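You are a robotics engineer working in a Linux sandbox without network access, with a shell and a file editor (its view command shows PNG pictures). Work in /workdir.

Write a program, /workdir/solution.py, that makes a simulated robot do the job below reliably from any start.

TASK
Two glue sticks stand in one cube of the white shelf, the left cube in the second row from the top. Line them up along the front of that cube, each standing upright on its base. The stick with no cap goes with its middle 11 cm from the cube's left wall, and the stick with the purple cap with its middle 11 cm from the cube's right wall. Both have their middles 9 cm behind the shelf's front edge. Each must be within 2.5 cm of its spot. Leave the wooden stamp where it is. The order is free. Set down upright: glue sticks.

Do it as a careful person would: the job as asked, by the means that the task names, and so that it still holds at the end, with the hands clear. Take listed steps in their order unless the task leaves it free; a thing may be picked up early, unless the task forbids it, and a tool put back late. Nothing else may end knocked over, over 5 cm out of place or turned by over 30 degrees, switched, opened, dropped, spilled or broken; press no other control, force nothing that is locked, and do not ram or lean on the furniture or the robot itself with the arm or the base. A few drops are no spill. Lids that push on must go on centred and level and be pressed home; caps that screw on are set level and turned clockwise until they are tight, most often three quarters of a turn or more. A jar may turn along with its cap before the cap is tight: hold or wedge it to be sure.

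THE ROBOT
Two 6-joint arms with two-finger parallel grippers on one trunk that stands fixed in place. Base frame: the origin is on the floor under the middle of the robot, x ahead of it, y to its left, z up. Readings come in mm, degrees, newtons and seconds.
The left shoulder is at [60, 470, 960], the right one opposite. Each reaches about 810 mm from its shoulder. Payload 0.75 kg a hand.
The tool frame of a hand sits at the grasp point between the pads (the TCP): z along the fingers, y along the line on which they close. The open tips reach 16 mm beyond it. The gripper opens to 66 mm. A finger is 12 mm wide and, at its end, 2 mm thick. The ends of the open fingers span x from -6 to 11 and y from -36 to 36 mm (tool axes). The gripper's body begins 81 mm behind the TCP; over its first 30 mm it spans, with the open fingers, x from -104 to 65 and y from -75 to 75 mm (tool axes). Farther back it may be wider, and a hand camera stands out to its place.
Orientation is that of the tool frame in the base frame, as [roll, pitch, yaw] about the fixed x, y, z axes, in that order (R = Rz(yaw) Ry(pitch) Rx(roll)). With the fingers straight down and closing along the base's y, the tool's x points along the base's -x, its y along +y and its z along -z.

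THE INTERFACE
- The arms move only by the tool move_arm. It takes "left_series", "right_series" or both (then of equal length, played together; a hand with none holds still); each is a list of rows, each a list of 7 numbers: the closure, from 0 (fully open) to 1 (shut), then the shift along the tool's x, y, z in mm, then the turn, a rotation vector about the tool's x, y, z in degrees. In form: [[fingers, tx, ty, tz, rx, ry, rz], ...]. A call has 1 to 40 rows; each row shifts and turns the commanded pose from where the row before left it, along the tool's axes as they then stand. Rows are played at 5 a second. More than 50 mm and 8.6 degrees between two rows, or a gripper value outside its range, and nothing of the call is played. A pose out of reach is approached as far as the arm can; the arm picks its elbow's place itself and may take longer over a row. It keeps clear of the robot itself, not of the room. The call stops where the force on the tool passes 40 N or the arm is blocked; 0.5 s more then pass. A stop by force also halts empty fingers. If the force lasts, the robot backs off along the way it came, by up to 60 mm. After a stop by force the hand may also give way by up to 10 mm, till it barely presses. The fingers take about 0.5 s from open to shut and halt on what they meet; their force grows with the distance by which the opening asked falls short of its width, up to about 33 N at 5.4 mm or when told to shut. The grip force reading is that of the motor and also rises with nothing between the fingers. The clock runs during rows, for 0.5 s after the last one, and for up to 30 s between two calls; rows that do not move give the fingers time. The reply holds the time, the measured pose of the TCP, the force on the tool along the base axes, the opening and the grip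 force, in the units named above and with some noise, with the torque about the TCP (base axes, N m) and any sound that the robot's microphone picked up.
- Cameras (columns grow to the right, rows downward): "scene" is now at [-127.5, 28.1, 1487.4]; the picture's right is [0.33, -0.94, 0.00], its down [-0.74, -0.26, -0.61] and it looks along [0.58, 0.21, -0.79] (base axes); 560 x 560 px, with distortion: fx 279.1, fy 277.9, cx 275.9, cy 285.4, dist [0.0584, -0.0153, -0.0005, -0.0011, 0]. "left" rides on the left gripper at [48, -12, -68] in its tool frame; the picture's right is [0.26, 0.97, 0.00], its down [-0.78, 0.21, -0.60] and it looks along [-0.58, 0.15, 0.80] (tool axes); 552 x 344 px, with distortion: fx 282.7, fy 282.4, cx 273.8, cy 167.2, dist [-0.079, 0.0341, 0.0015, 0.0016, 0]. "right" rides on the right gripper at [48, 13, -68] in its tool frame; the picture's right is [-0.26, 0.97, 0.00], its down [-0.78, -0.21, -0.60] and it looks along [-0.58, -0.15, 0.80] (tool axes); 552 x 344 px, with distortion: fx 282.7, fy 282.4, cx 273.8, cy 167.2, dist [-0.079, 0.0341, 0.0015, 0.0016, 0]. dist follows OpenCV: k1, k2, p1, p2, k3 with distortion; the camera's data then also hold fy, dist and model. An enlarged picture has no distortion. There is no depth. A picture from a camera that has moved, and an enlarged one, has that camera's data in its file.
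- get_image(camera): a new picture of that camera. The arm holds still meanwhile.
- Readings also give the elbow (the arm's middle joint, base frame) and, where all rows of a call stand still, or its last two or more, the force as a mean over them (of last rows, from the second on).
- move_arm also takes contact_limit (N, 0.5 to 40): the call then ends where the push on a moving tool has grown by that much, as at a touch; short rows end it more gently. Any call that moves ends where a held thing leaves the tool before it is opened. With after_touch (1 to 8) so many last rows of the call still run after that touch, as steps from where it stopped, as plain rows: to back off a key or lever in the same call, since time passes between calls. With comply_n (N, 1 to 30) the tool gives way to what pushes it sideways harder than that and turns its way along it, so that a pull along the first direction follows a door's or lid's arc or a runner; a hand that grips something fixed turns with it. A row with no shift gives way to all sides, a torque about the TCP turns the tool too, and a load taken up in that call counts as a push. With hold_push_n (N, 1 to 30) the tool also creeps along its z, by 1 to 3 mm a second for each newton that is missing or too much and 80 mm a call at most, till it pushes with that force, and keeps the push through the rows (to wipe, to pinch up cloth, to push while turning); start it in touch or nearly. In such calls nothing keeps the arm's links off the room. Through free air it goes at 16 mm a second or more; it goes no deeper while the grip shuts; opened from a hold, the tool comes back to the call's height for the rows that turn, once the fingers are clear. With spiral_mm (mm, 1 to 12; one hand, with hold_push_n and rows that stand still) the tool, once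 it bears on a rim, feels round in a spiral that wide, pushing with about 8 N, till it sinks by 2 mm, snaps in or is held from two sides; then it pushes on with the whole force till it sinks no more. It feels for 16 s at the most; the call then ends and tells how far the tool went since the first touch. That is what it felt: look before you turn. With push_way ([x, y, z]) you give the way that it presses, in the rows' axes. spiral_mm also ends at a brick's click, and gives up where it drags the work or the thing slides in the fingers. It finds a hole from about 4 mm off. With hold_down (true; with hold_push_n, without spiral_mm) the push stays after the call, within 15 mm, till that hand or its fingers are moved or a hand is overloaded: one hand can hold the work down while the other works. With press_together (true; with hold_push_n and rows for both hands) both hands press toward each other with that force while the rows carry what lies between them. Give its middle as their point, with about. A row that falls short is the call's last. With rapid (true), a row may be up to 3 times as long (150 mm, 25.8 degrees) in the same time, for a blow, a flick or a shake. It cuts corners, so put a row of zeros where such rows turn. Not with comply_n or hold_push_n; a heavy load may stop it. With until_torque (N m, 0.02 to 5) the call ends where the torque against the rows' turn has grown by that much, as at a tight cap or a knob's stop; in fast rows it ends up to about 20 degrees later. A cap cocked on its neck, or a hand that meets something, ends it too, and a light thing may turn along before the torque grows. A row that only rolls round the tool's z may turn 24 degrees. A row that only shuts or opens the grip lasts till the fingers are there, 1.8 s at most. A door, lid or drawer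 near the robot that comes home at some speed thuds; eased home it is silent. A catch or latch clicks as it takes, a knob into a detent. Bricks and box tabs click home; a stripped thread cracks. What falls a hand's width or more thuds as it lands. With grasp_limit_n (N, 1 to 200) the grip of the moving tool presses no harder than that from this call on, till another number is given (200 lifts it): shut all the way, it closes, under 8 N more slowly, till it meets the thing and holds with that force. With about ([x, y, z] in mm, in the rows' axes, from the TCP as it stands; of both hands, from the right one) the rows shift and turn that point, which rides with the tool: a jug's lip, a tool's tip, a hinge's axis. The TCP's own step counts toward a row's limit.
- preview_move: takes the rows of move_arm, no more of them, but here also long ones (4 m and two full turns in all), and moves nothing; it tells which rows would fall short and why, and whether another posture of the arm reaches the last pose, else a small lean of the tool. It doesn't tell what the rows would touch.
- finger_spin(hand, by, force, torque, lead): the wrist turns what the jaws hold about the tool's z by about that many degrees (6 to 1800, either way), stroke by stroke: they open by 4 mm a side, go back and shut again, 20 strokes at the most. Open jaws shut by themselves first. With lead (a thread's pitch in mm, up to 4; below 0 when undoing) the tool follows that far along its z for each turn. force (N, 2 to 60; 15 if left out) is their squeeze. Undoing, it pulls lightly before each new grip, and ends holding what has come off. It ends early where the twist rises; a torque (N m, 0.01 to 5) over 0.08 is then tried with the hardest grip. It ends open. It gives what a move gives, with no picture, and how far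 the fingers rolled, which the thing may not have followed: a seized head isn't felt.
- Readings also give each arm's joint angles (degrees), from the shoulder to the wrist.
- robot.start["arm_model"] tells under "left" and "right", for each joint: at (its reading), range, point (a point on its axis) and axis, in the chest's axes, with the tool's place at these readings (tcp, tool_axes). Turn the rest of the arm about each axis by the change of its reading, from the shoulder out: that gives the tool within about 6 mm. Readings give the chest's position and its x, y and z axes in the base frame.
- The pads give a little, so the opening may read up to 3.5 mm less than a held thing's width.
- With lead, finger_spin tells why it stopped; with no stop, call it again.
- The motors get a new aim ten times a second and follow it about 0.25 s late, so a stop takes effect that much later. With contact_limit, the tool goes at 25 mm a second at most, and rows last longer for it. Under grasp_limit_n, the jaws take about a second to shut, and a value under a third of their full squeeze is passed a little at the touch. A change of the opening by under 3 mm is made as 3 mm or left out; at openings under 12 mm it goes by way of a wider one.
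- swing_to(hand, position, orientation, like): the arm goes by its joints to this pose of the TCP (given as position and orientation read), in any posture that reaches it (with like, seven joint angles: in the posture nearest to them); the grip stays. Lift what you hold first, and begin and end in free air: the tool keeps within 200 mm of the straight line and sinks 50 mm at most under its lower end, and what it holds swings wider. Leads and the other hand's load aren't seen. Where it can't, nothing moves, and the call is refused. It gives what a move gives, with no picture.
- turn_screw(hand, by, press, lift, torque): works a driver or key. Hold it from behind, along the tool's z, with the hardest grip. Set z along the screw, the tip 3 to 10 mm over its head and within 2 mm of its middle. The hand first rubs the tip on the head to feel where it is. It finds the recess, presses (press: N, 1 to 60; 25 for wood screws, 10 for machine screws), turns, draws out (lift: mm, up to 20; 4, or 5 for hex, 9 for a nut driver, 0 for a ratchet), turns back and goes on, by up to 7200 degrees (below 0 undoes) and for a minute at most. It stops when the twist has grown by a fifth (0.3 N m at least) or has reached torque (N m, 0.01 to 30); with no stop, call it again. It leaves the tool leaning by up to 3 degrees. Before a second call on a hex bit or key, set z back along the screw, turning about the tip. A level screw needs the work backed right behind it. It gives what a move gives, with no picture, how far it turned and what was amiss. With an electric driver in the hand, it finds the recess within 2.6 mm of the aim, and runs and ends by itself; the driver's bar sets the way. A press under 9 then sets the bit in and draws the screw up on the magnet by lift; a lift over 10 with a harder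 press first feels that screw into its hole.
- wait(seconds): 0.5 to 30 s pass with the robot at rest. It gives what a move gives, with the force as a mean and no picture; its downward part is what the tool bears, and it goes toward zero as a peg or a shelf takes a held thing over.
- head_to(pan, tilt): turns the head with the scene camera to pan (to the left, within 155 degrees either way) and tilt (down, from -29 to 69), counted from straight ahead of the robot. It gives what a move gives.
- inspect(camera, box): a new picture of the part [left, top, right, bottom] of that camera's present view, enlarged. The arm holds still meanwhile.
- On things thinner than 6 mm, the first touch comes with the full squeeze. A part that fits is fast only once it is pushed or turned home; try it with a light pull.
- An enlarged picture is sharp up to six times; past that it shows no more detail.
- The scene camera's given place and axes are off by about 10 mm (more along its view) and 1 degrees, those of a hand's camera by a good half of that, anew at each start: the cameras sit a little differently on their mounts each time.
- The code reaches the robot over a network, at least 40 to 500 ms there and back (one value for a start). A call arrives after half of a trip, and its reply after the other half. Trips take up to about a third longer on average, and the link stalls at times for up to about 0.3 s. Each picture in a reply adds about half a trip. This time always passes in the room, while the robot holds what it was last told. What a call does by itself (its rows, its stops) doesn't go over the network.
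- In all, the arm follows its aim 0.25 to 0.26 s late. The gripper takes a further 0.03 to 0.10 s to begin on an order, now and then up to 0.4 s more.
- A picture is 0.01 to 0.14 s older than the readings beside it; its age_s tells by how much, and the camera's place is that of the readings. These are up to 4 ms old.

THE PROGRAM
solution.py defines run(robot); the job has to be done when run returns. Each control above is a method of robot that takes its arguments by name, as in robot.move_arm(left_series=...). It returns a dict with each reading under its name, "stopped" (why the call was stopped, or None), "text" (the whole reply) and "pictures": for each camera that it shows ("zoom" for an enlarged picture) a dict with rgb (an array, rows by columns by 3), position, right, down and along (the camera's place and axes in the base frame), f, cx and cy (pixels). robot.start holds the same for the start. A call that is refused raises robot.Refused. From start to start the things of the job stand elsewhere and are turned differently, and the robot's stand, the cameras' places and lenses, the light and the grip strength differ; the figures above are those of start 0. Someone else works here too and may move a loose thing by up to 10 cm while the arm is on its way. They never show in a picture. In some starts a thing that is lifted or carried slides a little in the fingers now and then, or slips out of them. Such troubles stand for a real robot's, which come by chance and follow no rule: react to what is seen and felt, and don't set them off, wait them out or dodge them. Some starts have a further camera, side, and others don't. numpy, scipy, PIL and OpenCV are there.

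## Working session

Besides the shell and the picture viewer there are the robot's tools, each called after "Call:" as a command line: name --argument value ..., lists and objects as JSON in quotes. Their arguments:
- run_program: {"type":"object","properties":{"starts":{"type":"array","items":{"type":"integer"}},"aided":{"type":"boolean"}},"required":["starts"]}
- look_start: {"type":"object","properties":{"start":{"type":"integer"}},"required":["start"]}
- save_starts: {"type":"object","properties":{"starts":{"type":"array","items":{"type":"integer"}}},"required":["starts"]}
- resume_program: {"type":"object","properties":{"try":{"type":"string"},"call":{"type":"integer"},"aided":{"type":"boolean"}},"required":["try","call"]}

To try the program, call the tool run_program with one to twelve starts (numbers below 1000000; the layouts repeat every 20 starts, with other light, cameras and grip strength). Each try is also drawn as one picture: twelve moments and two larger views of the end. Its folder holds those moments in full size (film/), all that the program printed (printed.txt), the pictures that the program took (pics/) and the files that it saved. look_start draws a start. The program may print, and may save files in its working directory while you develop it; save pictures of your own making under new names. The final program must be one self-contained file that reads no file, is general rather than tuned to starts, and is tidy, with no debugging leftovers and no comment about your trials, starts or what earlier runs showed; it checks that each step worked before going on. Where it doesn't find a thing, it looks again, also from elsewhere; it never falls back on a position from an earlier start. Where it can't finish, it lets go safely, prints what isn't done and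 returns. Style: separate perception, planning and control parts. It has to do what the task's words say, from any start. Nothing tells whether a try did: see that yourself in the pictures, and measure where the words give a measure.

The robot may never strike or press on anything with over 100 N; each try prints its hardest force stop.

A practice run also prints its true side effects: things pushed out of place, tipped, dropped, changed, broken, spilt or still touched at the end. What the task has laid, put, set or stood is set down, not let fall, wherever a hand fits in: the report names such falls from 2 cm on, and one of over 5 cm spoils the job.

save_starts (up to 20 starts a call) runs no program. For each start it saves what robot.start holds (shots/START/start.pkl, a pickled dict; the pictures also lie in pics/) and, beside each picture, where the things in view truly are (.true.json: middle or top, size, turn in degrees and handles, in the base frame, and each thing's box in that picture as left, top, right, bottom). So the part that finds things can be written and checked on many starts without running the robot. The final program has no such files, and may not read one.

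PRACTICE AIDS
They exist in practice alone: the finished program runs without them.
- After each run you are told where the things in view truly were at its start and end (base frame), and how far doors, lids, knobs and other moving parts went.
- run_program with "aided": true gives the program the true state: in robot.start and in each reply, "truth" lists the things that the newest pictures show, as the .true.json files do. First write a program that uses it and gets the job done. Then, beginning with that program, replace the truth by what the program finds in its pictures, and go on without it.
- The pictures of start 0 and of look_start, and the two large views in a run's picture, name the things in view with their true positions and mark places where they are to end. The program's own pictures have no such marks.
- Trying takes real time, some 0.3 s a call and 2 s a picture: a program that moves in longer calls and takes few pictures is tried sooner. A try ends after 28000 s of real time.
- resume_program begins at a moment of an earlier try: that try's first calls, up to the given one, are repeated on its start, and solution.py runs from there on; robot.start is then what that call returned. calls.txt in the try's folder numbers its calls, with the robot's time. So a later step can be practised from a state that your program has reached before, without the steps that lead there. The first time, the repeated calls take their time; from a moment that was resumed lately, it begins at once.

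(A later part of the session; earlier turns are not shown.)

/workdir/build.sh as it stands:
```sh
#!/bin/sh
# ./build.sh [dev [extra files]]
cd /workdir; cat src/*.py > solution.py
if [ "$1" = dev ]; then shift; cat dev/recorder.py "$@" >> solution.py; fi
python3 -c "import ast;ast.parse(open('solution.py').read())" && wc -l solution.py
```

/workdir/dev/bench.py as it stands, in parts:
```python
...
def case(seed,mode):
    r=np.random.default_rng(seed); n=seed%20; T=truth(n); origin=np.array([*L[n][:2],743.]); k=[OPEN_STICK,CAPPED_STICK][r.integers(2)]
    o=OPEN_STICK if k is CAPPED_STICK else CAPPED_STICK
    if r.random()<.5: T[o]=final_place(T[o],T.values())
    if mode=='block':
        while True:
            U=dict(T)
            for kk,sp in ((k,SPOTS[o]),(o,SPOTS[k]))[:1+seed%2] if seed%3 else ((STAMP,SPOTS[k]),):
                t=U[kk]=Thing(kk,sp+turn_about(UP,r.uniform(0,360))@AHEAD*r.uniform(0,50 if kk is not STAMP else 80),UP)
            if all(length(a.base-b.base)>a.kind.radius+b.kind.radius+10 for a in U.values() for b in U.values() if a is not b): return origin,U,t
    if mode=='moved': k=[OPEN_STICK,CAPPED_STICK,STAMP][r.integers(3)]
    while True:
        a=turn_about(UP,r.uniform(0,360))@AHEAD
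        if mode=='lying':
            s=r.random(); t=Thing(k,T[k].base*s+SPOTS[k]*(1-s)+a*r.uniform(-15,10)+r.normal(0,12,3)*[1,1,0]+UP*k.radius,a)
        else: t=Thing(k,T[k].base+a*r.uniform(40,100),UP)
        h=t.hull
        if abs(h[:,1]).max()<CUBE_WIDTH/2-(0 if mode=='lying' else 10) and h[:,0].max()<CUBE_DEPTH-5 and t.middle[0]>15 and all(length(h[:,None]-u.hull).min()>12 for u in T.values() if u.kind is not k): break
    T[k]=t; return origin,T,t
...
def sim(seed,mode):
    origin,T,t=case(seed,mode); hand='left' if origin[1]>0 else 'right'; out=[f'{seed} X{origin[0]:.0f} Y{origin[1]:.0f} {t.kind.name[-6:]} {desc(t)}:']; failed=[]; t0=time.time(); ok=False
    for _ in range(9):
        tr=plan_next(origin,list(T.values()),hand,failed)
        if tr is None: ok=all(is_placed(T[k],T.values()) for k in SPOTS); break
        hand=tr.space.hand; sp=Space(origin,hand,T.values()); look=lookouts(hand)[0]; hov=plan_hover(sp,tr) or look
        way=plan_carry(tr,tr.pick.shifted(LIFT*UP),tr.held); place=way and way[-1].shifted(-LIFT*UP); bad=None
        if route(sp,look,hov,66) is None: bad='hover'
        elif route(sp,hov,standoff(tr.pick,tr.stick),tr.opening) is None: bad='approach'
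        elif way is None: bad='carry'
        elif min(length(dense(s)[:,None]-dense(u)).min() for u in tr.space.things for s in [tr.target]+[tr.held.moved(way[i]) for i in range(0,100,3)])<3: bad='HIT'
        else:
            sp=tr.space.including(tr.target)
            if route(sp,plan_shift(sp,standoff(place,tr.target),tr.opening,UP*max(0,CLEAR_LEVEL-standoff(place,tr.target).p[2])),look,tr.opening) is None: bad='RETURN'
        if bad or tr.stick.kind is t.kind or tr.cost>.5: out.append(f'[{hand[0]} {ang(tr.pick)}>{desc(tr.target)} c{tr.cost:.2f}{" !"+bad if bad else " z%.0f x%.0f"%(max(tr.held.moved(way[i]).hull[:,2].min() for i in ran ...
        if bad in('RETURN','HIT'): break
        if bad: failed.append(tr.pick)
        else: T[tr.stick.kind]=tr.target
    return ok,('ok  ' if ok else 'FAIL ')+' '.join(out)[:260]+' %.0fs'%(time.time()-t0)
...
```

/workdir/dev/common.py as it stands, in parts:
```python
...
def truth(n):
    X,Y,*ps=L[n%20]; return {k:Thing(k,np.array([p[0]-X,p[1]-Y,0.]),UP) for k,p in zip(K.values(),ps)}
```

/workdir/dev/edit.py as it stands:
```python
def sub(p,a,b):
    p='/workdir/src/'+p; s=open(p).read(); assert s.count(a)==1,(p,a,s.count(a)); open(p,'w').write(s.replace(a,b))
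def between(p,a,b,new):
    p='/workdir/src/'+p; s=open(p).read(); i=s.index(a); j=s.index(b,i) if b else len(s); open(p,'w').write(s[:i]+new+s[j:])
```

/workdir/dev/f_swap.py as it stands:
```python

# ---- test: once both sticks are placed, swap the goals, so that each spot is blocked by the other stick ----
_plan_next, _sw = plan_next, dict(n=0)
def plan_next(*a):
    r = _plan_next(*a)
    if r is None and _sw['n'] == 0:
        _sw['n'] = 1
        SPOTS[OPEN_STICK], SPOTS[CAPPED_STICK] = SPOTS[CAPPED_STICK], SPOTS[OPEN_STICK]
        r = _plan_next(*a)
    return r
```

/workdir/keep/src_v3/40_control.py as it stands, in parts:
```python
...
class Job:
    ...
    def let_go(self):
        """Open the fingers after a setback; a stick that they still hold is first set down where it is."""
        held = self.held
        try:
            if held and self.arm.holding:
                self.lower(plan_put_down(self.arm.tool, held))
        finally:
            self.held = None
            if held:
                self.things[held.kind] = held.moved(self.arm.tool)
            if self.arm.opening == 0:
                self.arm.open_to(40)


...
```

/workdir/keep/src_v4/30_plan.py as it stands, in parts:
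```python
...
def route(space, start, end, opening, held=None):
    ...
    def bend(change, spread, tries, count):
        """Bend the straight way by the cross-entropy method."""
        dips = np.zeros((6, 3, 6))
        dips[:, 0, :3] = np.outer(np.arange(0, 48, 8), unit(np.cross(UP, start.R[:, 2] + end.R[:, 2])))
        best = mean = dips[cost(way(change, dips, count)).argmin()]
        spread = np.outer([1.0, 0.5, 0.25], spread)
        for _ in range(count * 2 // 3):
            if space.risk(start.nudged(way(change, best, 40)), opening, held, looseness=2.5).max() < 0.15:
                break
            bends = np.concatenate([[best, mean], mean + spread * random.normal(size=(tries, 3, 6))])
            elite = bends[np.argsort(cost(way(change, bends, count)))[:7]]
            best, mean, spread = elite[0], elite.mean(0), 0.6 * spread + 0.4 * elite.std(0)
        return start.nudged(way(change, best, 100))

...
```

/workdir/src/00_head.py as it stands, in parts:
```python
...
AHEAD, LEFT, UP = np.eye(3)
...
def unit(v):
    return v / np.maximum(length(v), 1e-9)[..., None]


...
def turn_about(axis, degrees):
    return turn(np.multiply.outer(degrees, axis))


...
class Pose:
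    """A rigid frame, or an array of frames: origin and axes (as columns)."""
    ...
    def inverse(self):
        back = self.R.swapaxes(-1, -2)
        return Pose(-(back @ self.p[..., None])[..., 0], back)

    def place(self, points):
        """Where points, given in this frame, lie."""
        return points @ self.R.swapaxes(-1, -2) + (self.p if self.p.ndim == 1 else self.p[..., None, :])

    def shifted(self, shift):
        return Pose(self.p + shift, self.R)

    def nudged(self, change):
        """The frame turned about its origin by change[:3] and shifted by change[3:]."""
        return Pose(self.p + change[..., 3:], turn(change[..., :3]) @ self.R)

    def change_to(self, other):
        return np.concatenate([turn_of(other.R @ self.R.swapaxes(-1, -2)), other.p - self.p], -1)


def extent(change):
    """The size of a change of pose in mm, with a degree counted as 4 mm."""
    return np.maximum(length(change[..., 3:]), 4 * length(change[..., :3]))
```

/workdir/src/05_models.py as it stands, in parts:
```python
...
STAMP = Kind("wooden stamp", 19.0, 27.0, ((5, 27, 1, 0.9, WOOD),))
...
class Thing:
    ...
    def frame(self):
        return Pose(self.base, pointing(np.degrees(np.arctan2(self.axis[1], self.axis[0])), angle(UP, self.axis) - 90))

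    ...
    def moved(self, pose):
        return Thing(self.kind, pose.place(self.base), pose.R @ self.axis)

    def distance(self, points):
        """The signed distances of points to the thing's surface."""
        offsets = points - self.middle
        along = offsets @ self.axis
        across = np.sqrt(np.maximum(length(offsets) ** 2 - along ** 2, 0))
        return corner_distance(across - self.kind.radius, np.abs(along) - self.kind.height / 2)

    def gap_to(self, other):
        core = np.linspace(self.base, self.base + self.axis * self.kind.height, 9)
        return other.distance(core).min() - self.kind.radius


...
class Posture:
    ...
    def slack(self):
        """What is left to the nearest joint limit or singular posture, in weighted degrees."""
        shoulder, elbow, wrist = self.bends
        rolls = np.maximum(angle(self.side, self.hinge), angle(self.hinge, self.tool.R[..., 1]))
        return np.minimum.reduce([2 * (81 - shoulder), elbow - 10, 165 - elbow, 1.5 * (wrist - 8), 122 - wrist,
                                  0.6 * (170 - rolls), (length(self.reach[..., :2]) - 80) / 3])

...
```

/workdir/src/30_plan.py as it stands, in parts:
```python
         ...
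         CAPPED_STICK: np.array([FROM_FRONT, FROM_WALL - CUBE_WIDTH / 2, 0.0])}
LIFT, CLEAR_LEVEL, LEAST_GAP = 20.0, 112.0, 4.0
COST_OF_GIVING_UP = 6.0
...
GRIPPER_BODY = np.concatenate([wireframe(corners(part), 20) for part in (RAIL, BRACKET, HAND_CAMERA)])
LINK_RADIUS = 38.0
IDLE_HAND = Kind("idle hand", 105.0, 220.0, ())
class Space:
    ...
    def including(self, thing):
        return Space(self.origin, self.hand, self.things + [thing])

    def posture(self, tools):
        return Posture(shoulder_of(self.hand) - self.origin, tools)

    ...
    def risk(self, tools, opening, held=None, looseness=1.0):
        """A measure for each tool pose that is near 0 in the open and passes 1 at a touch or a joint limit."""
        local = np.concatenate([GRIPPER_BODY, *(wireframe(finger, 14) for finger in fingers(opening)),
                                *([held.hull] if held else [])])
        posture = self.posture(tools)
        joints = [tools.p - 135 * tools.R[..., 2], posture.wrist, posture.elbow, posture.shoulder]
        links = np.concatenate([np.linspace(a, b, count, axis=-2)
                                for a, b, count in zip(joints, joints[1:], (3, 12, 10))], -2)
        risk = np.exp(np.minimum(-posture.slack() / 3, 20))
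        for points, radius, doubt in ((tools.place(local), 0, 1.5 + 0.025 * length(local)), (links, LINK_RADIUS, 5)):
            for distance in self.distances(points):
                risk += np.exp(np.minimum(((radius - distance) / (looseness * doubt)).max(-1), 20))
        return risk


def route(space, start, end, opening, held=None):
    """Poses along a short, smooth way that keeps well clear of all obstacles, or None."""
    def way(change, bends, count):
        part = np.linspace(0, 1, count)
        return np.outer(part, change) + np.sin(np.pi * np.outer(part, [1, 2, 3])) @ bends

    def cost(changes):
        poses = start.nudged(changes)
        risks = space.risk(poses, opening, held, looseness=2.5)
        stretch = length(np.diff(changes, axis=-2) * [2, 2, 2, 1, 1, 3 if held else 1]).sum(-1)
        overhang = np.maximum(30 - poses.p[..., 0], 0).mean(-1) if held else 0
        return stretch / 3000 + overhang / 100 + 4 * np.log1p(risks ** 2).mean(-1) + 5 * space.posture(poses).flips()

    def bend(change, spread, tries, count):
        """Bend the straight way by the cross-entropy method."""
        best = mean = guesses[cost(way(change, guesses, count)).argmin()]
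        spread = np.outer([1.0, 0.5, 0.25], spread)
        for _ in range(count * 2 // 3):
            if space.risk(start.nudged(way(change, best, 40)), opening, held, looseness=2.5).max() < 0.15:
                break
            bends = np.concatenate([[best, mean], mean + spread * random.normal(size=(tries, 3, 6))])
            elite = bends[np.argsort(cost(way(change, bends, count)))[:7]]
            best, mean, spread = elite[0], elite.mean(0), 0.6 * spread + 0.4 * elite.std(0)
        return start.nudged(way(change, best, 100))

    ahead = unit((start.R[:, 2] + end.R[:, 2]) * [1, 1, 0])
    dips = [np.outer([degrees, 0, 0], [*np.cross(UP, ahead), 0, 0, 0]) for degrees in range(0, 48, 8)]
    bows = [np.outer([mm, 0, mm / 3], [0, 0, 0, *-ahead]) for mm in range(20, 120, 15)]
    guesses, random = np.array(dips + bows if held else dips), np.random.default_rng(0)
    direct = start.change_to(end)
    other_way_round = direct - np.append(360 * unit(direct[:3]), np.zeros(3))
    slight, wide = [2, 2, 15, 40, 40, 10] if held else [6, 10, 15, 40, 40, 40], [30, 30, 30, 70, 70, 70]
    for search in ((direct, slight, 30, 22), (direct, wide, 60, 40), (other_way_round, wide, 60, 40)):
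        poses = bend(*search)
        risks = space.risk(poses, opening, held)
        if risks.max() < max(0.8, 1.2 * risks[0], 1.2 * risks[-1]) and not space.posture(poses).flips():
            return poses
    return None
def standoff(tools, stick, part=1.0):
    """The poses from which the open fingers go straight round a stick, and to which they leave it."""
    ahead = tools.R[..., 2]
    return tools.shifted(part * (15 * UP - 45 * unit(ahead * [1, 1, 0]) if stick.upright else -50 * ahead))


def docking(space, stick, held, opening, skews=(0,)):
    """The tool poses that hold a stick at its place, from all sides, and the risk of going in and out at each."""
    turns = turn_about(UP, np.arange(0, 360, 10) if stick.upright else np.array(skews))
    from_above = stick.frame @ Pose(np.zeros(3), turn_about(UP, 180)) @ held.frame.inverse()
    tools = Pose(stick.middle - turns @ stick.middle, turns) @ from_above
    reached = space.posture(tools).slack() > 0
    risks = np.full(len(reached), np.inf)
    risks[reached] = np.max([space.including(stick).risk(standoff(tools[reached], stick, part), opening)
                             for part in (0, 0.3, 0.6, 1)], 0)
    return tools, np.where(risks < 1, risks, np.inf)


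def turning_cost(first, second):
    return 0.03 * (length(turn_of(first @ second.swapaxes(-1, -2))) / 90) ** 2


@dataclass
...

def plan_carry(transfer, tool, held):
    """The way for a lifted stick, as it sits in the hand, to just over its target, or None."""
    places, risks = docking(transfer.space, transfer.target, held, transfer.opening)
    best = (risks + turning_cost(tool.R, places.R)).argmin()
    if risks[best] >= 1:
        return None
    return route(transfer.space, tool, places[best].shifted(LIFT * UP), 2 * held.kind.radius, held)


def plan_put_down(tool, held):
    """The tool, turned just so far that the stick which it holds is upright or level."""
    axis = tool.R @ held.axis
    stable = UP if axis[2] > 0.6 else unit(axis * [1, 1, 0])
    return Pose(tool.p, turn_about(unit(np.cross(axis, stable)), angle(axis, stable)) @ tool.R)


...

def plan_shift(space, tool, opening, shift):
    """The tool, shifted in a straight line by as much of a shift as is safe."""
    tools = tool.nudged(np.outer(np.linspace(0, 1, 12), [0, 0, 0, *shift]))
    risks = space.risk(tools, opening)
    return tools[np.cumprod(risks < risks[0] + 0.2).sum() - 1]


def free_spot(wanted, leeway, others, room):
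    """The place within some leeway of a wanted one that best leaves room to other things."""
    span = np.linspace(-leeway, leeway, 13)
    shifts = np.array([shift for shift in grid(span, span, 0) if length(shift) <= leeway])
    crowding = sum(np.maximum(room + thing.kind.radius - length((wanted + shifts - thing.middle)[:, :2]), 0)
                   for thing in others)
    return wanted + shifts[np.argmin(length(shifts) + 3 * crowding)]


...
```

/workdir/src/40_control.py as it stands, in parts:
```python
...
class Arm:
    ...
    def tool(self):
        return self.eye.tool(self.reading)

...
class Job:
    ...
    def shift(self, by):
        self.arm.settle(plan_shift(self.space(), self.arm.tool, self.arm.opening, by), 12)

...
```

```bash
cd /workdir && python3 - <<'EOF'
import sys; sys.path.insert(0,'dev')
from edit import *
between('30_plan.py','    ahead = unit((start.R[:, 2] + end.R','    direct = start.change_to','''    dips = np.zeros((6, 3, 6))
    dips[:, 0, :3] = np.outer(np.arange(0, 48, 8), unit(np.cross(UP, start.R[:, 2] + end.R[:, 2])))
    random = np.random.default_rng(0)
''')
sub('30_plan.py','guesses[cost(way(change, guesses, count)).argmin()]','dips[cost(way(change, dips, count)).argmin()]')
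sub('30_plan.py','LIFT, CLEAR_LEVEL, LEAST_GAP = 20.0, 112.0, 4.0','LIFT, HIGHEST_LIFT, CLEAR_LEVEL, LEAST_GAP = 20.0, 45.0, 112.0, 4.0')
sub('30_plan.py','''        """A measure for each tool pose that is near 0 in the open and passes 1 at a touch or a joint limit."""
''','''        """For each tool pose: near 0 in the open, and over 1 at a touch, at a joint limit or too high with a stick."""
''')
sub('30_plan.py','''        for points, radius, doubt in ((tools.place(local)''','''        if held:
            risk += 2 * expit((tools.place(held.hull)[..., 2].min(-1) - HIGHEST_LIFT) / looseness)
        for points, radius, doubt in ((tools.place(local)''')
between('30_plan.py','def plan_shift(','def free_spot(','')
between('30_plan.py','def plan_carry(','def plan_put_down(','''def plan_shift(space, tool, shift, opening, held=None):
    """The tool, shifted in a straight line by as much of a shift as is safe."""
    tools = tool.nudged(np.outer(np.linspace(0, 1, 12), [0, 0, 0, *shift]))
    risks = space.risk(tools, opening, held)
    return tools[np.cumprod(risks < risks[0] + 0.2).sum() - 1]


def plan_carry(transfer, tool, held):
    """The way for a lifted stick, as it sits in the hand, to just over its target, or None."""
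    space, width = transfer.space, 2 * held.kind.radius

    def drawn_back(tool):
        """The tool, drawn straight back from beside whatever stands close to the stick."""
        stick, back = held.moved(tool), -unit(tool.R[:, 2] * [1, 1, 0])
        needs = [(thing.middle - stick.middle) @ back + thing.kind.radius + 25
                 for thing in space.things if stick.gap_to(thing) < 35]
        return plan_shift(space, tool, back * max([0, *needs]), width, held)

    places, risks = docking(space, transfer.target, held, transfer.opening)
    if risks.min() >= 1:
        return None
    over = places[(risks + turning_cost(tool.R, places.R)).argmin()].shifted(LIFT * UP)
    stations = [tool, drawn_back(tool), drawn_back(over), over]
    legs = [route(space, start, end, width, held) for start, end in zip(stations, stations[1:])]
    if None in legs:
        return None
    return Pose(np.concatenate([leg.p for leg in legs]), np.concatenate([leg.R for leg in legs]))


''')
sub('40_control.py','plan_shift(self.space(), self.arm.tool, self.arm.opening, by)','plan_shift(self.space(), self.arm.tool, by, self.arm.opening)')
sub('30_plan.py','''    stations = [tool, drawn_back(tool), drawn_back(over), over]
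    legs = [route(space, start, end, width, held) for start, end in zip(stations, stations[1:])]
    if None in legs:
        return None
    return''','''    between = route(space, drawn_back(tool), drawn_back(over), width, held)
    if between is None:
        return None
    legs = [tool.line_to(between[0], 30), between, between[-1].line_to(over, 30)]
    return''')
sub('30_plan.py','tools = tool.nudged(np.outer(np.linspace(0, 1, 12), [0, 0, 0, *shift]))','tools = tool.line_to(tool.shifted(shift), 12)')
sub('00_head.py','''other.p - self.p], -1)
''','''other.p - self.p], -1)

    def line_to(self, other, count):
        return self.nudged(np.linspace(0, self.change_to(other), count))
''')
p='dev/bench.py'; s=open(p).read()
s=s.replace("tr.opening,UP*max(0,CLEAR_LEVEL-standoff(place,tr.target).p[2]))","UP*max(0,CLEAR_LEVEL-standoff(place,tr.target).p[2]),tr.opening)")
s=s.replace("range(0,100,3)","range(0,160,3)").replace("for i in range(100))","for i in range(160))")
s=s.replace("    if mode=='block':","    if mode=='plain': return origin,truth(n),T[STAMP]\n    if mode=='block':").replace("or tr.cost>.5:","or tr.cost>.5 or mode=='plain':")
open(p,'w').write(s)
EOF
./build.sh; export OMP_NUM_THREADS=1; time python3 dev/bench.py block "[11,13,14,19,22,37,46,56]" v;  python3 dev/bench.py plain "range(20)" v
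```

```text
1319 solution.py
ok  11 X347 Y128 le cap (118,96): [l h50 p37>(90,-59) c0.05 !carry] [l h60 p45>(90,-59) c0.12 !carry] [l h40 p53>(90,-59) c0.22 !carry] [l h40 p25>(90,-59) c0.37 !carry] [l h70 p31>(90,-59) c0.58 z34 x56] 35s
ok  13 X347 Y28 no cap (132,-37): [r h20 p37>(90,59) c0.22 !carry] [r h20 p45>(90,59) c0.24 !carry] [r h20 p25>(90,59) c0.45 !carry] [r h10 p53>(90,59) c0.75 !carry] [r h10 p25>(90,59) c0.98 z29 x31] 35s
ok  14 X347 Y-122 no cap (77,-100): [r h-100 p45>(90,59) c0.22 !carry] [r h-20 p31>(90,59) c0.30 z20 x42] 9s
ok  19 X297 Y-22 no cap (77,-25): [r h-0 p53>(90,-59) c0.10 !carry] [r h20 p61>(90,-59) c0.16 !carry] [r h-40 p45>(90,59) c0.05 z20 x74] 25s
FAIL 22 X297 Y-72 le cap (118,76): [r h30 p45>(90,-59) c0.02 !carry] [r h20 p53>(90,-59) c0.09 !carry] [r h20 p31>(90,-59) c0.18 !carry] [r h40 p37>(90,-59) c0.35 !carry] [r h20 p61>(90,-59) c0.56 !carry] [r h10 p25>(90,-59) c0.79 !carry] [r h40 p53>(90,-59) c1.03  79s
ok  37 X347 Y-72 le cap (81,79): [r h20 p45>(90,-59) c0.07 z26 x70] [r h10 p45>(90,59) c0.08 !carry] [r h10 p53>(90,59) c0.16 !carry] [r h10 p31>(90,59) c0.26 !carry] [r h10 p61>(90,59) c0.51 z35 x64] 39s
ok  46 X347 Y-22 le cap (86,90): [r h70 p61>(90,-59) c0.60 z31 x-7] 6s
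ok  56 X397 Y-72 no cap (126,-63): [r h-10 p53>(90,59) c0.03 !carry] [r h-0 p45>(90,59) c0.09 z37 x43] 14s
7 of 8
ok  0 X347 Y128  stamp (336,-0): [l h10 p45>(90,59) c0.02 z27 x87] [l h-20 p37>(90,-59) c0.05 z28 x84] 7s
ok  1 X347 Y-122  stamp (258,-0): [r h-30 p37>(90,-59) c0.03 z25 x90] [r h20 p31>(90,59) c0.09 z28 x86] 6s
ok  2 X297 Y-72  stamp (253,-0): [r h-10 p45>(90,59) c0.02 z26 x90] [r h-30 p37>(90,-59) c0.04 z28 x74] 6s
ok  3 X347 Y-72  stamp (292,-32): [r h-50 p31>(90,-59) c0.10 z26 x90] [r h40 p45>(90,59) c0.16 z28 x77] 8s
ok  4 X297 Y-22  stamp (292,-42): [r h-40 p25>(90,-59) c0.58 z27 x90] [r h40 p31>(90,59) c0.39 z29 x82] 8s
ok  5 X447 Y-172  stamp (292,-26): [r h10 p45>(90,59) c0.01 z25 x90] [r h-40 p37>(90,-59) c0.05 z30 x87] 6s
ok  6 X347 Y-22  stamp (110,-0): [r h-10 p45>(90,-59) c0.02 z20 x10] [r h40 p37>(90,59) c0.03 z26 x21] 6s
ok  7 X347 Y-72  stamp (257,-0): [r h-30 p37>(90,-59) c0.03 z25 x90] [r h40 p31>(90,59) c0.11 z27 x81] 7s
ok  8 X347 Y28  stamp (292,44): [l h-20 p37>(90,-59) c0.02 z20 x90] [l h70 p37>(90,59) c0.14 z27 x59] 6s
ok  9 X347 Y-72  stamp (258,-0): [r h-30 p37>(90,-59) c0.03 z25 x90] [r h30 p45>(90,59) c0.02 z25 x25] 6s
ok  10 X347 Y-122  stamp (242,-0): [r h-30 p45>(90,-59) c0.03 z24 x86] [r h30 p25>(90,59) c0.18 z27 x86] 7s
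ok  11 X347 Y128  stamp (329,-0): [l h-20 p37>(90,-59) c0.05 z28 x90] [l h10 p37>(90,59) c0.06 z33 x90] 7s
ok  12 X347 Y-72  stamp (251,-0): [r h10 p45>(90,59) c0.01 z20 x90] [r h-30 p45>(90,-59) c0.03 z27 x72] 5s
ok  13 X347 Y28  stamp (292,48): [l h-20 p37>(90,-59) c0.02 z26 x90] [l h60 p37>(90,59) c0.05 z26 x65] 6s
ok  14 X347 Y-122  stamp (120,-0): [r h60 p37>(90,59) c0.11 z27 x30] [r h-20 p45>(90,-59) c0.02 z20 x20] 6s
ok  15 X297 Y-72  stamp (292,38): [r h-40 p37>(90,-59) c0.04 z25 x89] [r h80 p37>(90,59) c0.60 z29 x18] 6s
ok  16 X397 Y-72  stamp (107,-0): [r h80 p37>(90,59) c0.29 z27 x42] [r h-10 p45>(90,-59) c0.02 z22 x7] 6s
ok  17 X347 Y-72  stamp (255,-0): [r h-20 p45>(90,59) c0.02 z20 x90] [r h-40 p45>(90,-59) c0.03 z27 x72] 6s
ok  18 X347 Y-72  stamp (355,-0): [r h10 p45>(90,59) c0.01 z25 x90] [r h-30 p25>(90,-59) c0.40 z29 x76] 6s
ok  19 X297 Y-22  stamp (250,-0): [r h-0 p37>(90,59) c0.05 z26 x90] [r h-30 p37>(90,-59) c0.03 z28 x80] 6s
20 of 20
real	2m4.212s
user	3m43.189s
sys	0m16.874s
```

```bash
cd /workdir && python3 - <<'EOF'
import sys; sys.path.insert(0,'dev')
from edit import *
sub('30_plan.py','''    return tools, np.where(risks < 1, risks, np.inf)
''','''    for thing in space.things:
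        risks += np.exp((12 - thing.distance(tools.place(BETWEEN_FINGERS)).min(-1)) / 3)
    return tools, np.where(risks < 1, risks, np.inf)
''')
sub('30_plan.py','LINK_RADIUS = 38.0','BETWEEN_FINGERS = np.outer(np.arange(-80, 1, 10), UP)\nLINK_RADIUS = 38.0')
EOF
./build.sh; export OMP_NUM_THREADS=1; time python3 dev/bench.py block "[s for s in range(90) if s not in (0,12,15,18,21)]"
```

```text
1322 solution.py
FAIL 7 X347 Y-72 no cap (76,-17): [r h-10 p70>(90,-59) c0.43 !RETURN] 13s
ok  11 X347 Y128 le cap (118,96): [l h40 p61>(90,-59) c0.86 !carry] [l h40 p61>(90,-59) c1.01 !carry] [l h40 p61>(90,-59) c1.46 !carry] [l h10 p31>(90,-59) c0.29 z29 x42] 38s
ok  16 X397 Y-72 le cap (129,70): [r h40 p70>(90,-59) c1.01 !carry] [r h40 p70>(90,-59) c1.16 !carry] [r h10 p61>(90,-59) c0.18 z28 x63] 29s
FAIL 19 X297 Y-22 no cap (77,-25): [r h-0 p70>(90,-59) c1.10 !RETURN] 11s
ok  20 X347 Y128 le cap (130,87): [l h20 p61>(90,-59) c0.88 !carry] [l h20 p61>(90,-59) c1.03 !carry] [l h30 p61>(90,-59) c1.28 !carry] [l h10 p31>(90,-59) c0.30 z29 x42] 30s
ok  23 X347 Y-72 le cap (66,24): [r h-0 p70>(90,59) c0.42 !carry] [r h-10 p70>(90,59) c0.51 !carry] [r h-20 p70>(90,59) c0.68 !carry] [r h10 p70>(90,59) c0.84 !carry] [r h-20 p70>(90,59) c1.37 !carry] [r h20 p70>(90,59) c1.54 z35 x22] [r h30 p37>(90,-59) c0.11 z20 45s
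FAIL 26 X347 Y-22 le cap (122,73): [r h50 p70>(90,-59) c0.45 !carry] [r h40 p70>(90,-59) c0.55 !carry] [r h10 p53>(90,-59) c0.79 !carry] [r h50 p70>(90,-59) c0.97 !carry] [l h-0 p53>(90,-59) c1.06 !carry] [l h20 p53>(90,-59) c1.35 !carry] [l h-0 p31>(43,47) c0.35 z 113s
ok  40 X347 Y128 le cap (93,58): [l h-0 p45>(90,-59) c0.01 z20 x90] [l h30 p70>(90,59) c0.41 !carry] [l h-10 p45>(90,59) c0.53 z30 x63] 11s
ok  41 X347 Y-122 no cap (100,-73): [r h-10 p45>(90,59) c0.03 z20 x90] [r h30 p70>(90,-59) c0.52 !carry] [r h30 p70>(90,-59) c0.67 !carry] [r h30 p70>(90,-59) c1.12 !carry] [r h40 p70>(90,-59) c1.47 !carry] [r h10 p31>(170,0) c0.12 z20 x89] [r h-40 p53>(90,59) c0. 52s
ok  42 X297 Y-72  stamp (125,15): [r h-20 p31>(90,59) c0.13 !carry] [r h-20 p31>(90,59) c0.28 !carry] [r h-10 p53>(90,59) c0.35 !carry] [r h-0 p53>(90,59) c0.61 z32 x60] 32s
ok  56 X397 Y-72 no cap (126,-63): [r h-20 p70>(90,59) c0.44 !carry] [r h-20 p70>(90,59) c0.59 !carry] [r h-10 p70>(90,59) c0.88 !carry] [r h-10 p70>(90,59) c1.43 !carry] [r h-60 p70>(90,59) c0.33 z24 x61] 47s
FAIL 72 X347 Y-72  stamp (91,-50): 4s
81 of 85
real	7m58.196s
user	15m21.531s
sys	0m22.787s
```

```bash
cd /workdir && export OMP_NUM_THREADS=1; time python3 dev/bench.py lying "range(24)" v
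```

```text
ok  0 X347 Y128 le cap (141,-32 a15): [l h15 p60>(42,18 a90) c0.67 z27 x29] [l h-62 p65>(90,-59) c1.02 z30 x35] 19s
FAIL 1 X347 Y-122 no cap (257,121 a52): 22s
FAIL 2 X297 Y-72 le cap (125,-103 a-67): 11s
FAIL 3 X347 Y-72 le cap (94,-105 a-96): 12s
FAIL 4 X297 Y-22 le cap (138,-79 a-9): 26s
ok  5 X447 Y-172 le cap (94,-87 a-174): [r h-15 p38>(90,-59) c0.50 z28 x79] 5s
FAIL 6 X347 Y-22 no cap (29,132 a133): 11s
ok  7 X347 Y-72 le cap (98,-100 a-81): [r h-39 p60>(55,25 a70) c0.98 z27 x36] [r h-61 p65>(90,-59) c0.78 z33 x51] 28s
ok  8 X347 Y28 le cap (149,-26 a115): [l h-30 p38>(90,-59) c0.58 z29 x90] 6s
ok  9 X347 Y-72 no cap (115,87 a10): [r h31 p75>(55,25 a-90) c0.98 z24 x25] [r h48 p65>(90,59) c0.74 z31 x36] 21s
ok  10 X347 Y-122 le cap (117,-88 a-62): [r h-41 p60>(42,18 a70) c0.90 z29 x27] [r h-145 p65^>(90,-59) c1.06 z29 x17] 18s
ok  11 X347 Y128 no cap (66,47 a-143): [l h30 p38>(90,59) c0.53 z23 x34] 5s
FAIL 12 X347 Y-72 le cap (168,-133 a-37): 27s
FAIL 13 X347 Y28 le cap (131,-60 a-68): 32s
ok  14 X347 Y-122 no cap (123,77 a-107): [r h45 p59>(90,59) c0.62 z30 x35] 2s
ok  15 X297 Y-72 le cap (66,-20 a124): [r h-56 p52^>(90,-59) c0.48 z29 x51] [r h80 p37>(90,59) c0.60 z29 x18] 7s
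ok  16 X397 Y-72 le cap (33,-64 a67): [r h-92 p65>(90,-59) c0.50 z35 x32] 8s
ok  17 X347 Y-72 le cap (86,-95 a-159): [r h-14 p38>(90,-59) c0.64 z29 x65] 2s
ok  18 X347 Y-72 le cap (105,-18 a101): [r h-58 p65>(90,-59) c0.50 z33 x75] 13s
ok  19 X297 Y-22 le cap (71,-22 a99): [r h-60 p59^>(90,-59) c0.57 z28 x55] 8s
ok  20 X347 Y128 le cap (186,-67 a44): [l h9 p60>(42,18 a90) c0.83 z28 x30] [l h-62 p65>(90,-59) c1.02 z30 x35] 22s
ok  21 X347 Y-122 no cap (84,14 a-104): [r h48 p65>(90,59) c0.62 z29 x39] 7s
FAIL 22 X297 Y-72 le cap (143,-55 a32): 14s
ok  23 X347 Y-72 no cap (105,107 a46): [r h32 p60>(55,25 a70) c1.02 z28 x30] [r h-61 p65>(90,59) c0.81 z34 x55] 34s
16 of 24
real	3m16.343s
user	5m54.584s
sys	0m4.139s
```

```bash
cd /workdir && python3 - <<'EOF'
import sys; sys.path.insert(0,'dev')
from edit import *
sub('30_plan.py','BETWEEN_FINGERS = np.outer(np.arange(-80, 1, 10), UP)\n','')
between('30_plan.py','def docking(','def turning_cost(','''def docking(space, stick, held, opening, skews=(0,)):
    """The tool poses that hold a stick at its place, from all sides, and the risk of going in and out at each."""
    def risk(tools):
        straddling = sum(np.exp((12 - thing.distance(tools.p)) / 3) for thing in space.things)
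        return space.including(stick).risk(tools, opening) + straddling

    turns = turn_about(UP, np.arange(0, 360, 10) if stick.upright else np.array(skews))
    from_above = stick.frame @ Pose(np.zeros(3), turn_about(UP, 180)) @ held.frame.inverse()
    tools = Pose(stick.middle - turns @ stick.middle, turns) @ from_above
    reached = space.posture(tools).slack() > 0
    risks = np.full(len(reached), np.inf)
    risks[reached] = np.max([risk(standoff(tools[reached], stick, part)) for part in (0, 0.3, 0.6, 1)], 0)
    return tools, np.where(risks < 1, risks, np.inf)


''')
EOF
./build.sh; export OMP_NUM_THREADS=1; time python3 dev/bench.py block "[s for s in range(90) if s not in (0,12,15,18,21,72)]"
```

```text
1322 solution.py
ok  40 X347 Y128 le cap (93,58): [l h-0 p45>(90,-59) c0.01 z20 x90] [l h30 p70>(90,59) c0.41 !carry] [l h-10 p45>(90,59) c0.53 z30 x63] 14s
ok  42 X297 Y-72  stamp (125,15): [r h-20 p31>(90,59) c0.18 !carry] [r h-10 p53>(90,59) c0.28 !carry] [r h-30 p31>(90,59) c0.40 !carry] [r h-0 p53>(90,59) c0.58 z32 x60] 36s
84 of 84
real	8m16.873s
user	15m44.008s
sys	0m12.939s
```

```bash
cd /workdir && ./build.sh dev dev/f_swap.py
```

```text
1382 solution.py
```

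Call:
run_program --starts '[60,64]' --aided true

```text
start 60: the program ran to its end; ended at 337 s after 239 calls; force stops 0; side effects: none; picture: runs/019_start60/film.png
truly, at the start (base frame, mm): glue stick middle [556.0, 104.0, 784.0], turned -10.0 degrees; second left craft shelf cube top [539.0, 128.0, 743.0], turned -90.0 degrees; glue stick middle [583.0, 27.0, 784.0], turned -90.0 degrees; tall glass middle [467.0, 192.0, 1170.0], turned -84.0 degrees; glue middle [556.0, 104.0, 811.0], slid to 8.0 (shut 0.0, open 20.0); glue stick knob middle [556.0, 104.0, 747.0], turned to 720.0 degrees (shut 0.0, open 1800.0); construction paper middle [475.0, -235.0, 744.0], its own corners [[414.0, -112.0, 744.0], [385.0, -340.0, 744.0], [536.0, -358.0, 744.0], [564.0, -130.0, 744.0]], 100% lying open; construction paper middle [468.0, -230.0, 744.0], its own corners [[390.0, -117.0, 744.0], [394.0, -346.0, 744.0], [546.0, -343.0, 744.0], [542.0, -114.0, 744.0]], 100% lying open; construction paper middle [461.0, -225.0, 743.0], its own corners [[393.0, -105.0, 743.0], [377.0, -334.0, 743.0], [529.0, -344.0, 743.0], [545.0, -116.0, 743.0]], 100% lying open; construction paper middle [454.0, -220.0, 743.0], its own corners [[372.0, -110.0, 743.0], [384.0, -338.0, 743.0], [536.0, -331.0, 743.0], [524.0, -102.0, 743.0]], 100% lying open; glue cap middle [583.0, 27.0, 813.0], turned -90.0 degrees; food box middle [439.0, -227.0, 1126.0], turned -90.0 degrees; art brush middle [475.0, 173.0, 1222.0], turned -67.0 degrees; art brush middle [480.0, 207.0, 1220.0], turned 11.0 degrees; art brush middle [485.0, 180.0, 1222.0], turned -35.0 degrees; art brush middle [489.0, 197.0, 1222.0], turned 13.0 degrees
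truly, at the end (base frame, mm): glue stick middle [439.0, 67.0, 784.0], turned -74.0 degrees; second left craft shelf cube top [539.0, 128.0, 743.0], turned -90.0 degrees; glue stick middle [439.0, 186.0, 784.0], turned -62.0 degrees; food box middle [439.0, -227.0, 1126.0], turned -90.0 degrees; lid middle [439.0, -227.0, 1155.0], turned -90.0 degrees; glue cap middle [439.0, 186.0, 813.0], turned -62.0 degrees; tall glass middle [467.0, 192.0, 1170.0], turned -84.0 degrees; glue stick knob middle [439.0, 186.0, 747.0], turned to 0.1 degrees (shut 0.0, open 1800.0); glue middle [439.0, 67.0, 811.0], slid to 8.0 (shut 0.0, open 20.0); construction paper middle [454.0, -220.0, 743.0], its own corners [[372.0, -110.0, 743.0], [384.0, -338.0, 743.0], [536.0, -331.0, 743.0], [524.0, -102.0, 743.0]], 100% lying open; construction paper middle [461.0, -225.0, 743.0], its own corners [[393.0, -105.0, 743.0], [377.0, -334.0, 743.0], [529.0, -344.0, 743.0], [545.0, -116.0, 743.0]], 100% lying open; art brush middle [480.0, 207.0, 1220.0], turned 11.0 degrees; construction paper middle [468.0, -230.0, 744.0], its own corners [[390.0, -117.0, 744.0], [394.0, -346.0, 744.0], [546.0, -343.0, 744.0], [542.0, -114.0, 744.0]], 100% lying open; art brush middle [475.0, 173.0, 1222.0], turned -67.0 degrees; construction paper middle [475.0, -235.0, 744.0], its own corners [[414.0, -112.0, 744.0], [385.0, -340.0, 744.0], [536.0, -358.0, 744.0], [564.0, -130.0, 744.0]], 100% lying open; art brush middle [489.0, 197.0, 1222.0], turned 13.0 degrees
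truly, parts that move: glue slides from 0 (shut) to 20 (open) mm: 8 at the start, 8 to 8 on the way, 8 at the end; glue stick knob turns from 0 (shut) to 1800 (open) degrees: 720 at the start, 0.1 to 720.2 on the way, 0.1 at the end; glue stick knob turns from 0 (shut) to 1800 (open) degrees: 720 at the start, 720 to 720 on the way, 720 at the end; glue stick knob turns from 0 (shut) to 1800 (open) degrees: -0 at the start, -0 to -0 on the way, -0 at the end; glue stick knob turns from 0 (shut) to 1800 (open) degrees: 720 at the start, 720 to 720 on the way, 720 at the end; glue stick knob turns from 0 (shut) to 1800 (open) degrees: 720 at the start, 720 to 720 on the way, 720 at the end; glue stick knob turns from 0 (shut) to 1800 (open) degrees: 720 at the start, 720 to 720 on the way, 720 at the end; glue stick knob turns from 0 (shut) to 1800 (open) degrees: 720 at the start, 720 to 720 on the way, 720 at the end
Both glue sticks stand on their spots.
calls 239 cpu 50

start 64: the program ran to its end; ended at 348 s after 232 calls; force stops 0; side effects: none; picture: runs/019_start64/film.png
truly, at the start (base frame, mm): glue stick middle [487.0, 123.0, 784.0], turned 142.0 degrees; second left craft shelf cube top [489.0, -23.0, 743.0], turned -90.0 degrees; glue stick middle [489.0, -164.0, 784.0], turned -90.0 degrees; tall glass middle [417.0, 42.0, 1170.0], turned -84.0 degrees; food box middle [389.0, -378.0, 1126.0], turned -90.0 degrees; art brush middle [425.0, 22.0, 1222.0], turned -67.0 degrees; lid middle [389.0, -378.0, 1155.0], turned -90.0 degrees; glue cap middle [489.0, -164.0, 813.0], turned -90.0 degrees; art brush middle [439.0, 47.0, 1222.0], turned 13.0 degrees; art brush middle [430.0, 57.0, 1220.0], turned 11.0 degrees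; glue middle [487.0, 123.0, 811.0], slid to 8.0 (shut 0.0, open 20.0); glue stick knob middle [489.0, -164.0, 747.0], turned to -0.0 degrees (shut 0.0, open 1800.0); glue stick knob middle [487.0, 123.0, 747.0], turned to 720.0 degrees (shut 0.0, open 1800.0); ball of yarn middle [546.0, -377.0, 1135.0], turned -89.0 degrees; construction paper middle [404.0, -370.0, 743.0], its own corners [[322.0, -260.0, 743.0], [334.0, -488.0, 743.0], [486.0, -481.0, 743.0], [474.0, -252.0, 743.0]], 100% lying open; construction paper middle [411.0, -375.0, 743.0], its own corners [[343.0, -255.0, 743.0], [327.0, -484.0, 743.0], [479.0, -495.0, 743.0], [495.0, -266.0, 743.0]], 100% lying open
truly, at the end (base frame, mm): glue stick middle [387.0, -79.0, 784.0], turned 127.0 degrees; second left craft shelf cube top [489.0, -23.0, 743.0], turned -90.0 degrees; glue stick middle [386.0, 37.0, 784.0], turned -44.0 degrees; food box middle [389.0, -378.0, 1126.0], turned -90.0 degrees; lid middle [389.0, -378.0, 1155.0], turned -90.0 degrees; glue middle [387.0, -79.0, 811.0], slid to 8.0 (shut 0.0, open 20.0); construction paper middle [404.0, -370.0, 743.0], its own corners [[322.0, -260.0, 743.0], [334.0, -488.0, 743.0], [486.0, -481.0, 743.0], [474.0, -252.0, 743.0]], 100% lying open; construction paper middle [411.0, -375.0, 743.0], its own corners [[343.0, -255.0, 743.0], [327.0, -484.0, 743.0], [479.0, -495.0, 743.0], [495.0, -266.0, 743.0]], 100% lying open; glue cap middle [386.0, 37.0, 813.0], turned -44.0 degrees; construction paper middle [418.0, -380.0, 744.0], its own corners [[340.0, -267.0, 744.0], [344.0, -496.0, 744.0], [496.0, -493.0, 744.0], [492.0, -264.0, 744.0]], 100% lying open; construction paper middle [425.0, -385.0, 744.0], its own corners [[364.0, -262.0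, 744.0], [335.0, -490.0, 744.0], [486.0, -508.0, 744.0], [514.0, -280.0, 744.0]], 100% lying open; tall glass middle [417.0, 42.0, 1170.0], turned -84.0 degrees; glue stick knob middle [387.0, -79.0, 747.0], turned to 720.1 degrees (shut 0.0, open 1800.0); glue stick knob middle [386.0, 37.0, 747.0], turned to 0.4 degrees (shut 0.0, open 1800.0); art brush middle [430.0, 57.0, 1220.0], turned 11.0 degrees; ball of yarn middle [546.0, -377.0, 1135.0], turned -89.0 degrees
truly, parts that move: glue slides from 0 (shut) to 20 (open) mm: 8 at the start, 8 to 8 on the way, 8 at the end; glue stick knob turns from 0 (shut) to 1800 (open) degrees: -0 at the start, -0 to -0 on the way, 0 at the end; glue stick knob turns from 0 (shut) to 1800 (open) degrees: 720 at the start, 720 to 720 on the way, 720 at the end; glue stick knob turns from 0 (shut) to 1800 (open) degrees: -0 at the start, -0 to 720.1 on the way, 720.1 at the end; glue stick knob turns from 0 (shut) to 1800 (open) degrees: 0 at the start, 0 to 0 on the way, 0 at the end; glue stick knob turns from 0 (shut) to 1800 (open) degrees: 0 at the start, 0 to 0 on the way, 0 at the end; glue stick knob turns from 0 (shut) to 1800 (open) degrees: 0 at the start, 0 to 0 on the way, 0 at the end; glue stick knob turns from 0 (shut) to 1800 (open) degrees: 0 at the start, 0 to 0 on the way, 0 at the end
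Both glue sticks stand on their spots.
calls 232 cpu 52
```

```bash
cd /workdir && python3 dev/summ.py 019
```

```text
019_start60 cube 360 128 s348 e14 L66ocs e14 L53o 
  #16 l o(211,-23)>(90,59) c0.01 o50 h10 p45 aim[-2  1  1] aim[-2  1  1] w17.7 ih(1 0.6 -1 t0)g20 ih(1 0.4 -1 t0)g23 ih(1 0.2 -1 t0)g0 e11 L63ocs 
  #60 l c(239,-102)>(90,-59) c0.07 o50 h-20 p31 aim[-4  2  0] aim[-4  2  1] w17.4 ih(2 0.0 -2 t0)g20 ih(8 0.1 -2 t11)g22 ih(8 0.1 -2 t11)g22 ih(8 0.3 -2 t11)g20 ih(8 0.3 -2 t11)g1 L65ocs 
  #109 l o(95,57)>(170,0) c0.11 o50 h10 p37 aim[-2  0  1] aim[-2  0  1] w17.7 ih(2 0.2 -2 t0)g16 ih(2 -0.1 -3 t0)g20 ih(2 0.0 -3 t0)g0 e10 L66ocs 
  #151 l c(95,-60)>(90,59) c0.01 o50 h-10 p45 aim[-2  0  1] aim[-1  1  1] w18.0 ih(1 0.2 0 t0)g18 ih(1 0.0 0 t0)g22 ih(1 0.3 1 t0)g1 e9 L61ocs 
  #191 l o(175,-1)>(90,-59) c0.04 o50 h30 p45 aim[-1  2  1] aim[-2  2  1] w17.4 ih(2 0.6 -0 t0)g21 ih(2 0.5 -0 t0)g25 ih(2 0.4 -0 t0)g1 e9 L64ocs
019_start64 cube 294 -29 s345 e16 e12 L65ocs L62cs 
  #16 r c(194,-144)>(90,-59) c0.69 o36 h-40 p25 aim[0 0 2] aim[0 0 2] w17.9 ih(1 -0.2 3 t0)g20 ih(2 -0.2 2 t0)g15 ih(2 -0.1 2 t0)g1 L63ocs 
  #60 r o(192,146)>(90,59) c0.43 o36 h40 p31 aim[ 1 -2  1] aim[ 0 -3  1] w17.9 ih(2 -0.4 -1 t0)g20 ih(2 0.1 -1 t0)g28 ih(2 0.0 -1 t0)g1 L67ocs 
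  #107 r c(93,-56)>(90,-12) c0.01 o50 h-0 p45 aim[ 0 -1  1] aim[ 1 -1  1] w17.6 ih(1 -0.3 1 t0)g17 ih(1 -0.3 1 t0)g20 ih(1 -0.3 1 t0)g1 L67ocs 
  #143 r o(90,62)>(90,-59) c0.08 o36 h10 p37 aim[ 1 -2  1] aim[ 0 -3  1] w17.6 ih(2 0.0 1 t0)g21 ih(1 0.0 -2 t0)g20 ih(1 0.0 -2 t0)g1 L64ocs 
  #187 r c(91,-8)>(90,59) c0.04 o50 h-40 p53 aim[ 0 -3  1] aim[ 0 -2  1] w17.6 ih(1 -0.4 0 t0)g18 ih(1 -0.7 -1 t0)g19 ih(2 -0.5 -0 t0)g1 L67ocs
```

```bash
cd /workdir && ./build.sh && awk 'length>120' solution.py | wc -l; python3 - <<'EOF'
import ast,re,collections
s=open('solution.py').read(); t=ast.parse(s)
names=set()
for n in ast.walk(t):
    if isinstance(n,(ast.FunctionDef,ast.ClassDef)): names.add(n.name)
    if isinstance(n,ast.Name) and isinstance(n.ctx,ast.Store): names.add(n.id)
    if isinstance(n,ast.Attribute) and isinstance(n.ctx,ast.Store): names.add(n.attr)
    if isinstance(n,ast.alias): names.add(n.asname or n.name)
print('used once:',[n for n in names if len(re.findall(r'\b'+n+r'\b',s))<2])
print(re.findall(r'.*(?:truth|open\(|pickle|start \d|trial|debug).*',s))
EOF
grep -n '^\s*# [A-Za-z]' solution.py; rm -rf keep/src_v5; cp -r src keep/src_v5; md5sum solution.py
```

```text
1322 solution.py
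0
used once: ['__matmul__', '__getitem__']
[]
20:# Geometry
107:# Models of the shelf, the things and the robot
114:# Colours as (log of red over green, log of blue over green), relative to white.
183:# The parts of the gripper in the tool's frame, each as cross-sections (z, least x, most x, least y, most y).
237:# Perception: pictures, the shelf, and where the hands truly are
495:# Perception: the sticks and the stamp
667:# Planning
701:# The closing fingers turn a lying stick into line, so they need not be quite square to it.
985:# Control
0e5b0cccbd5feb27053ebf3d56ac150e  solution.py
```

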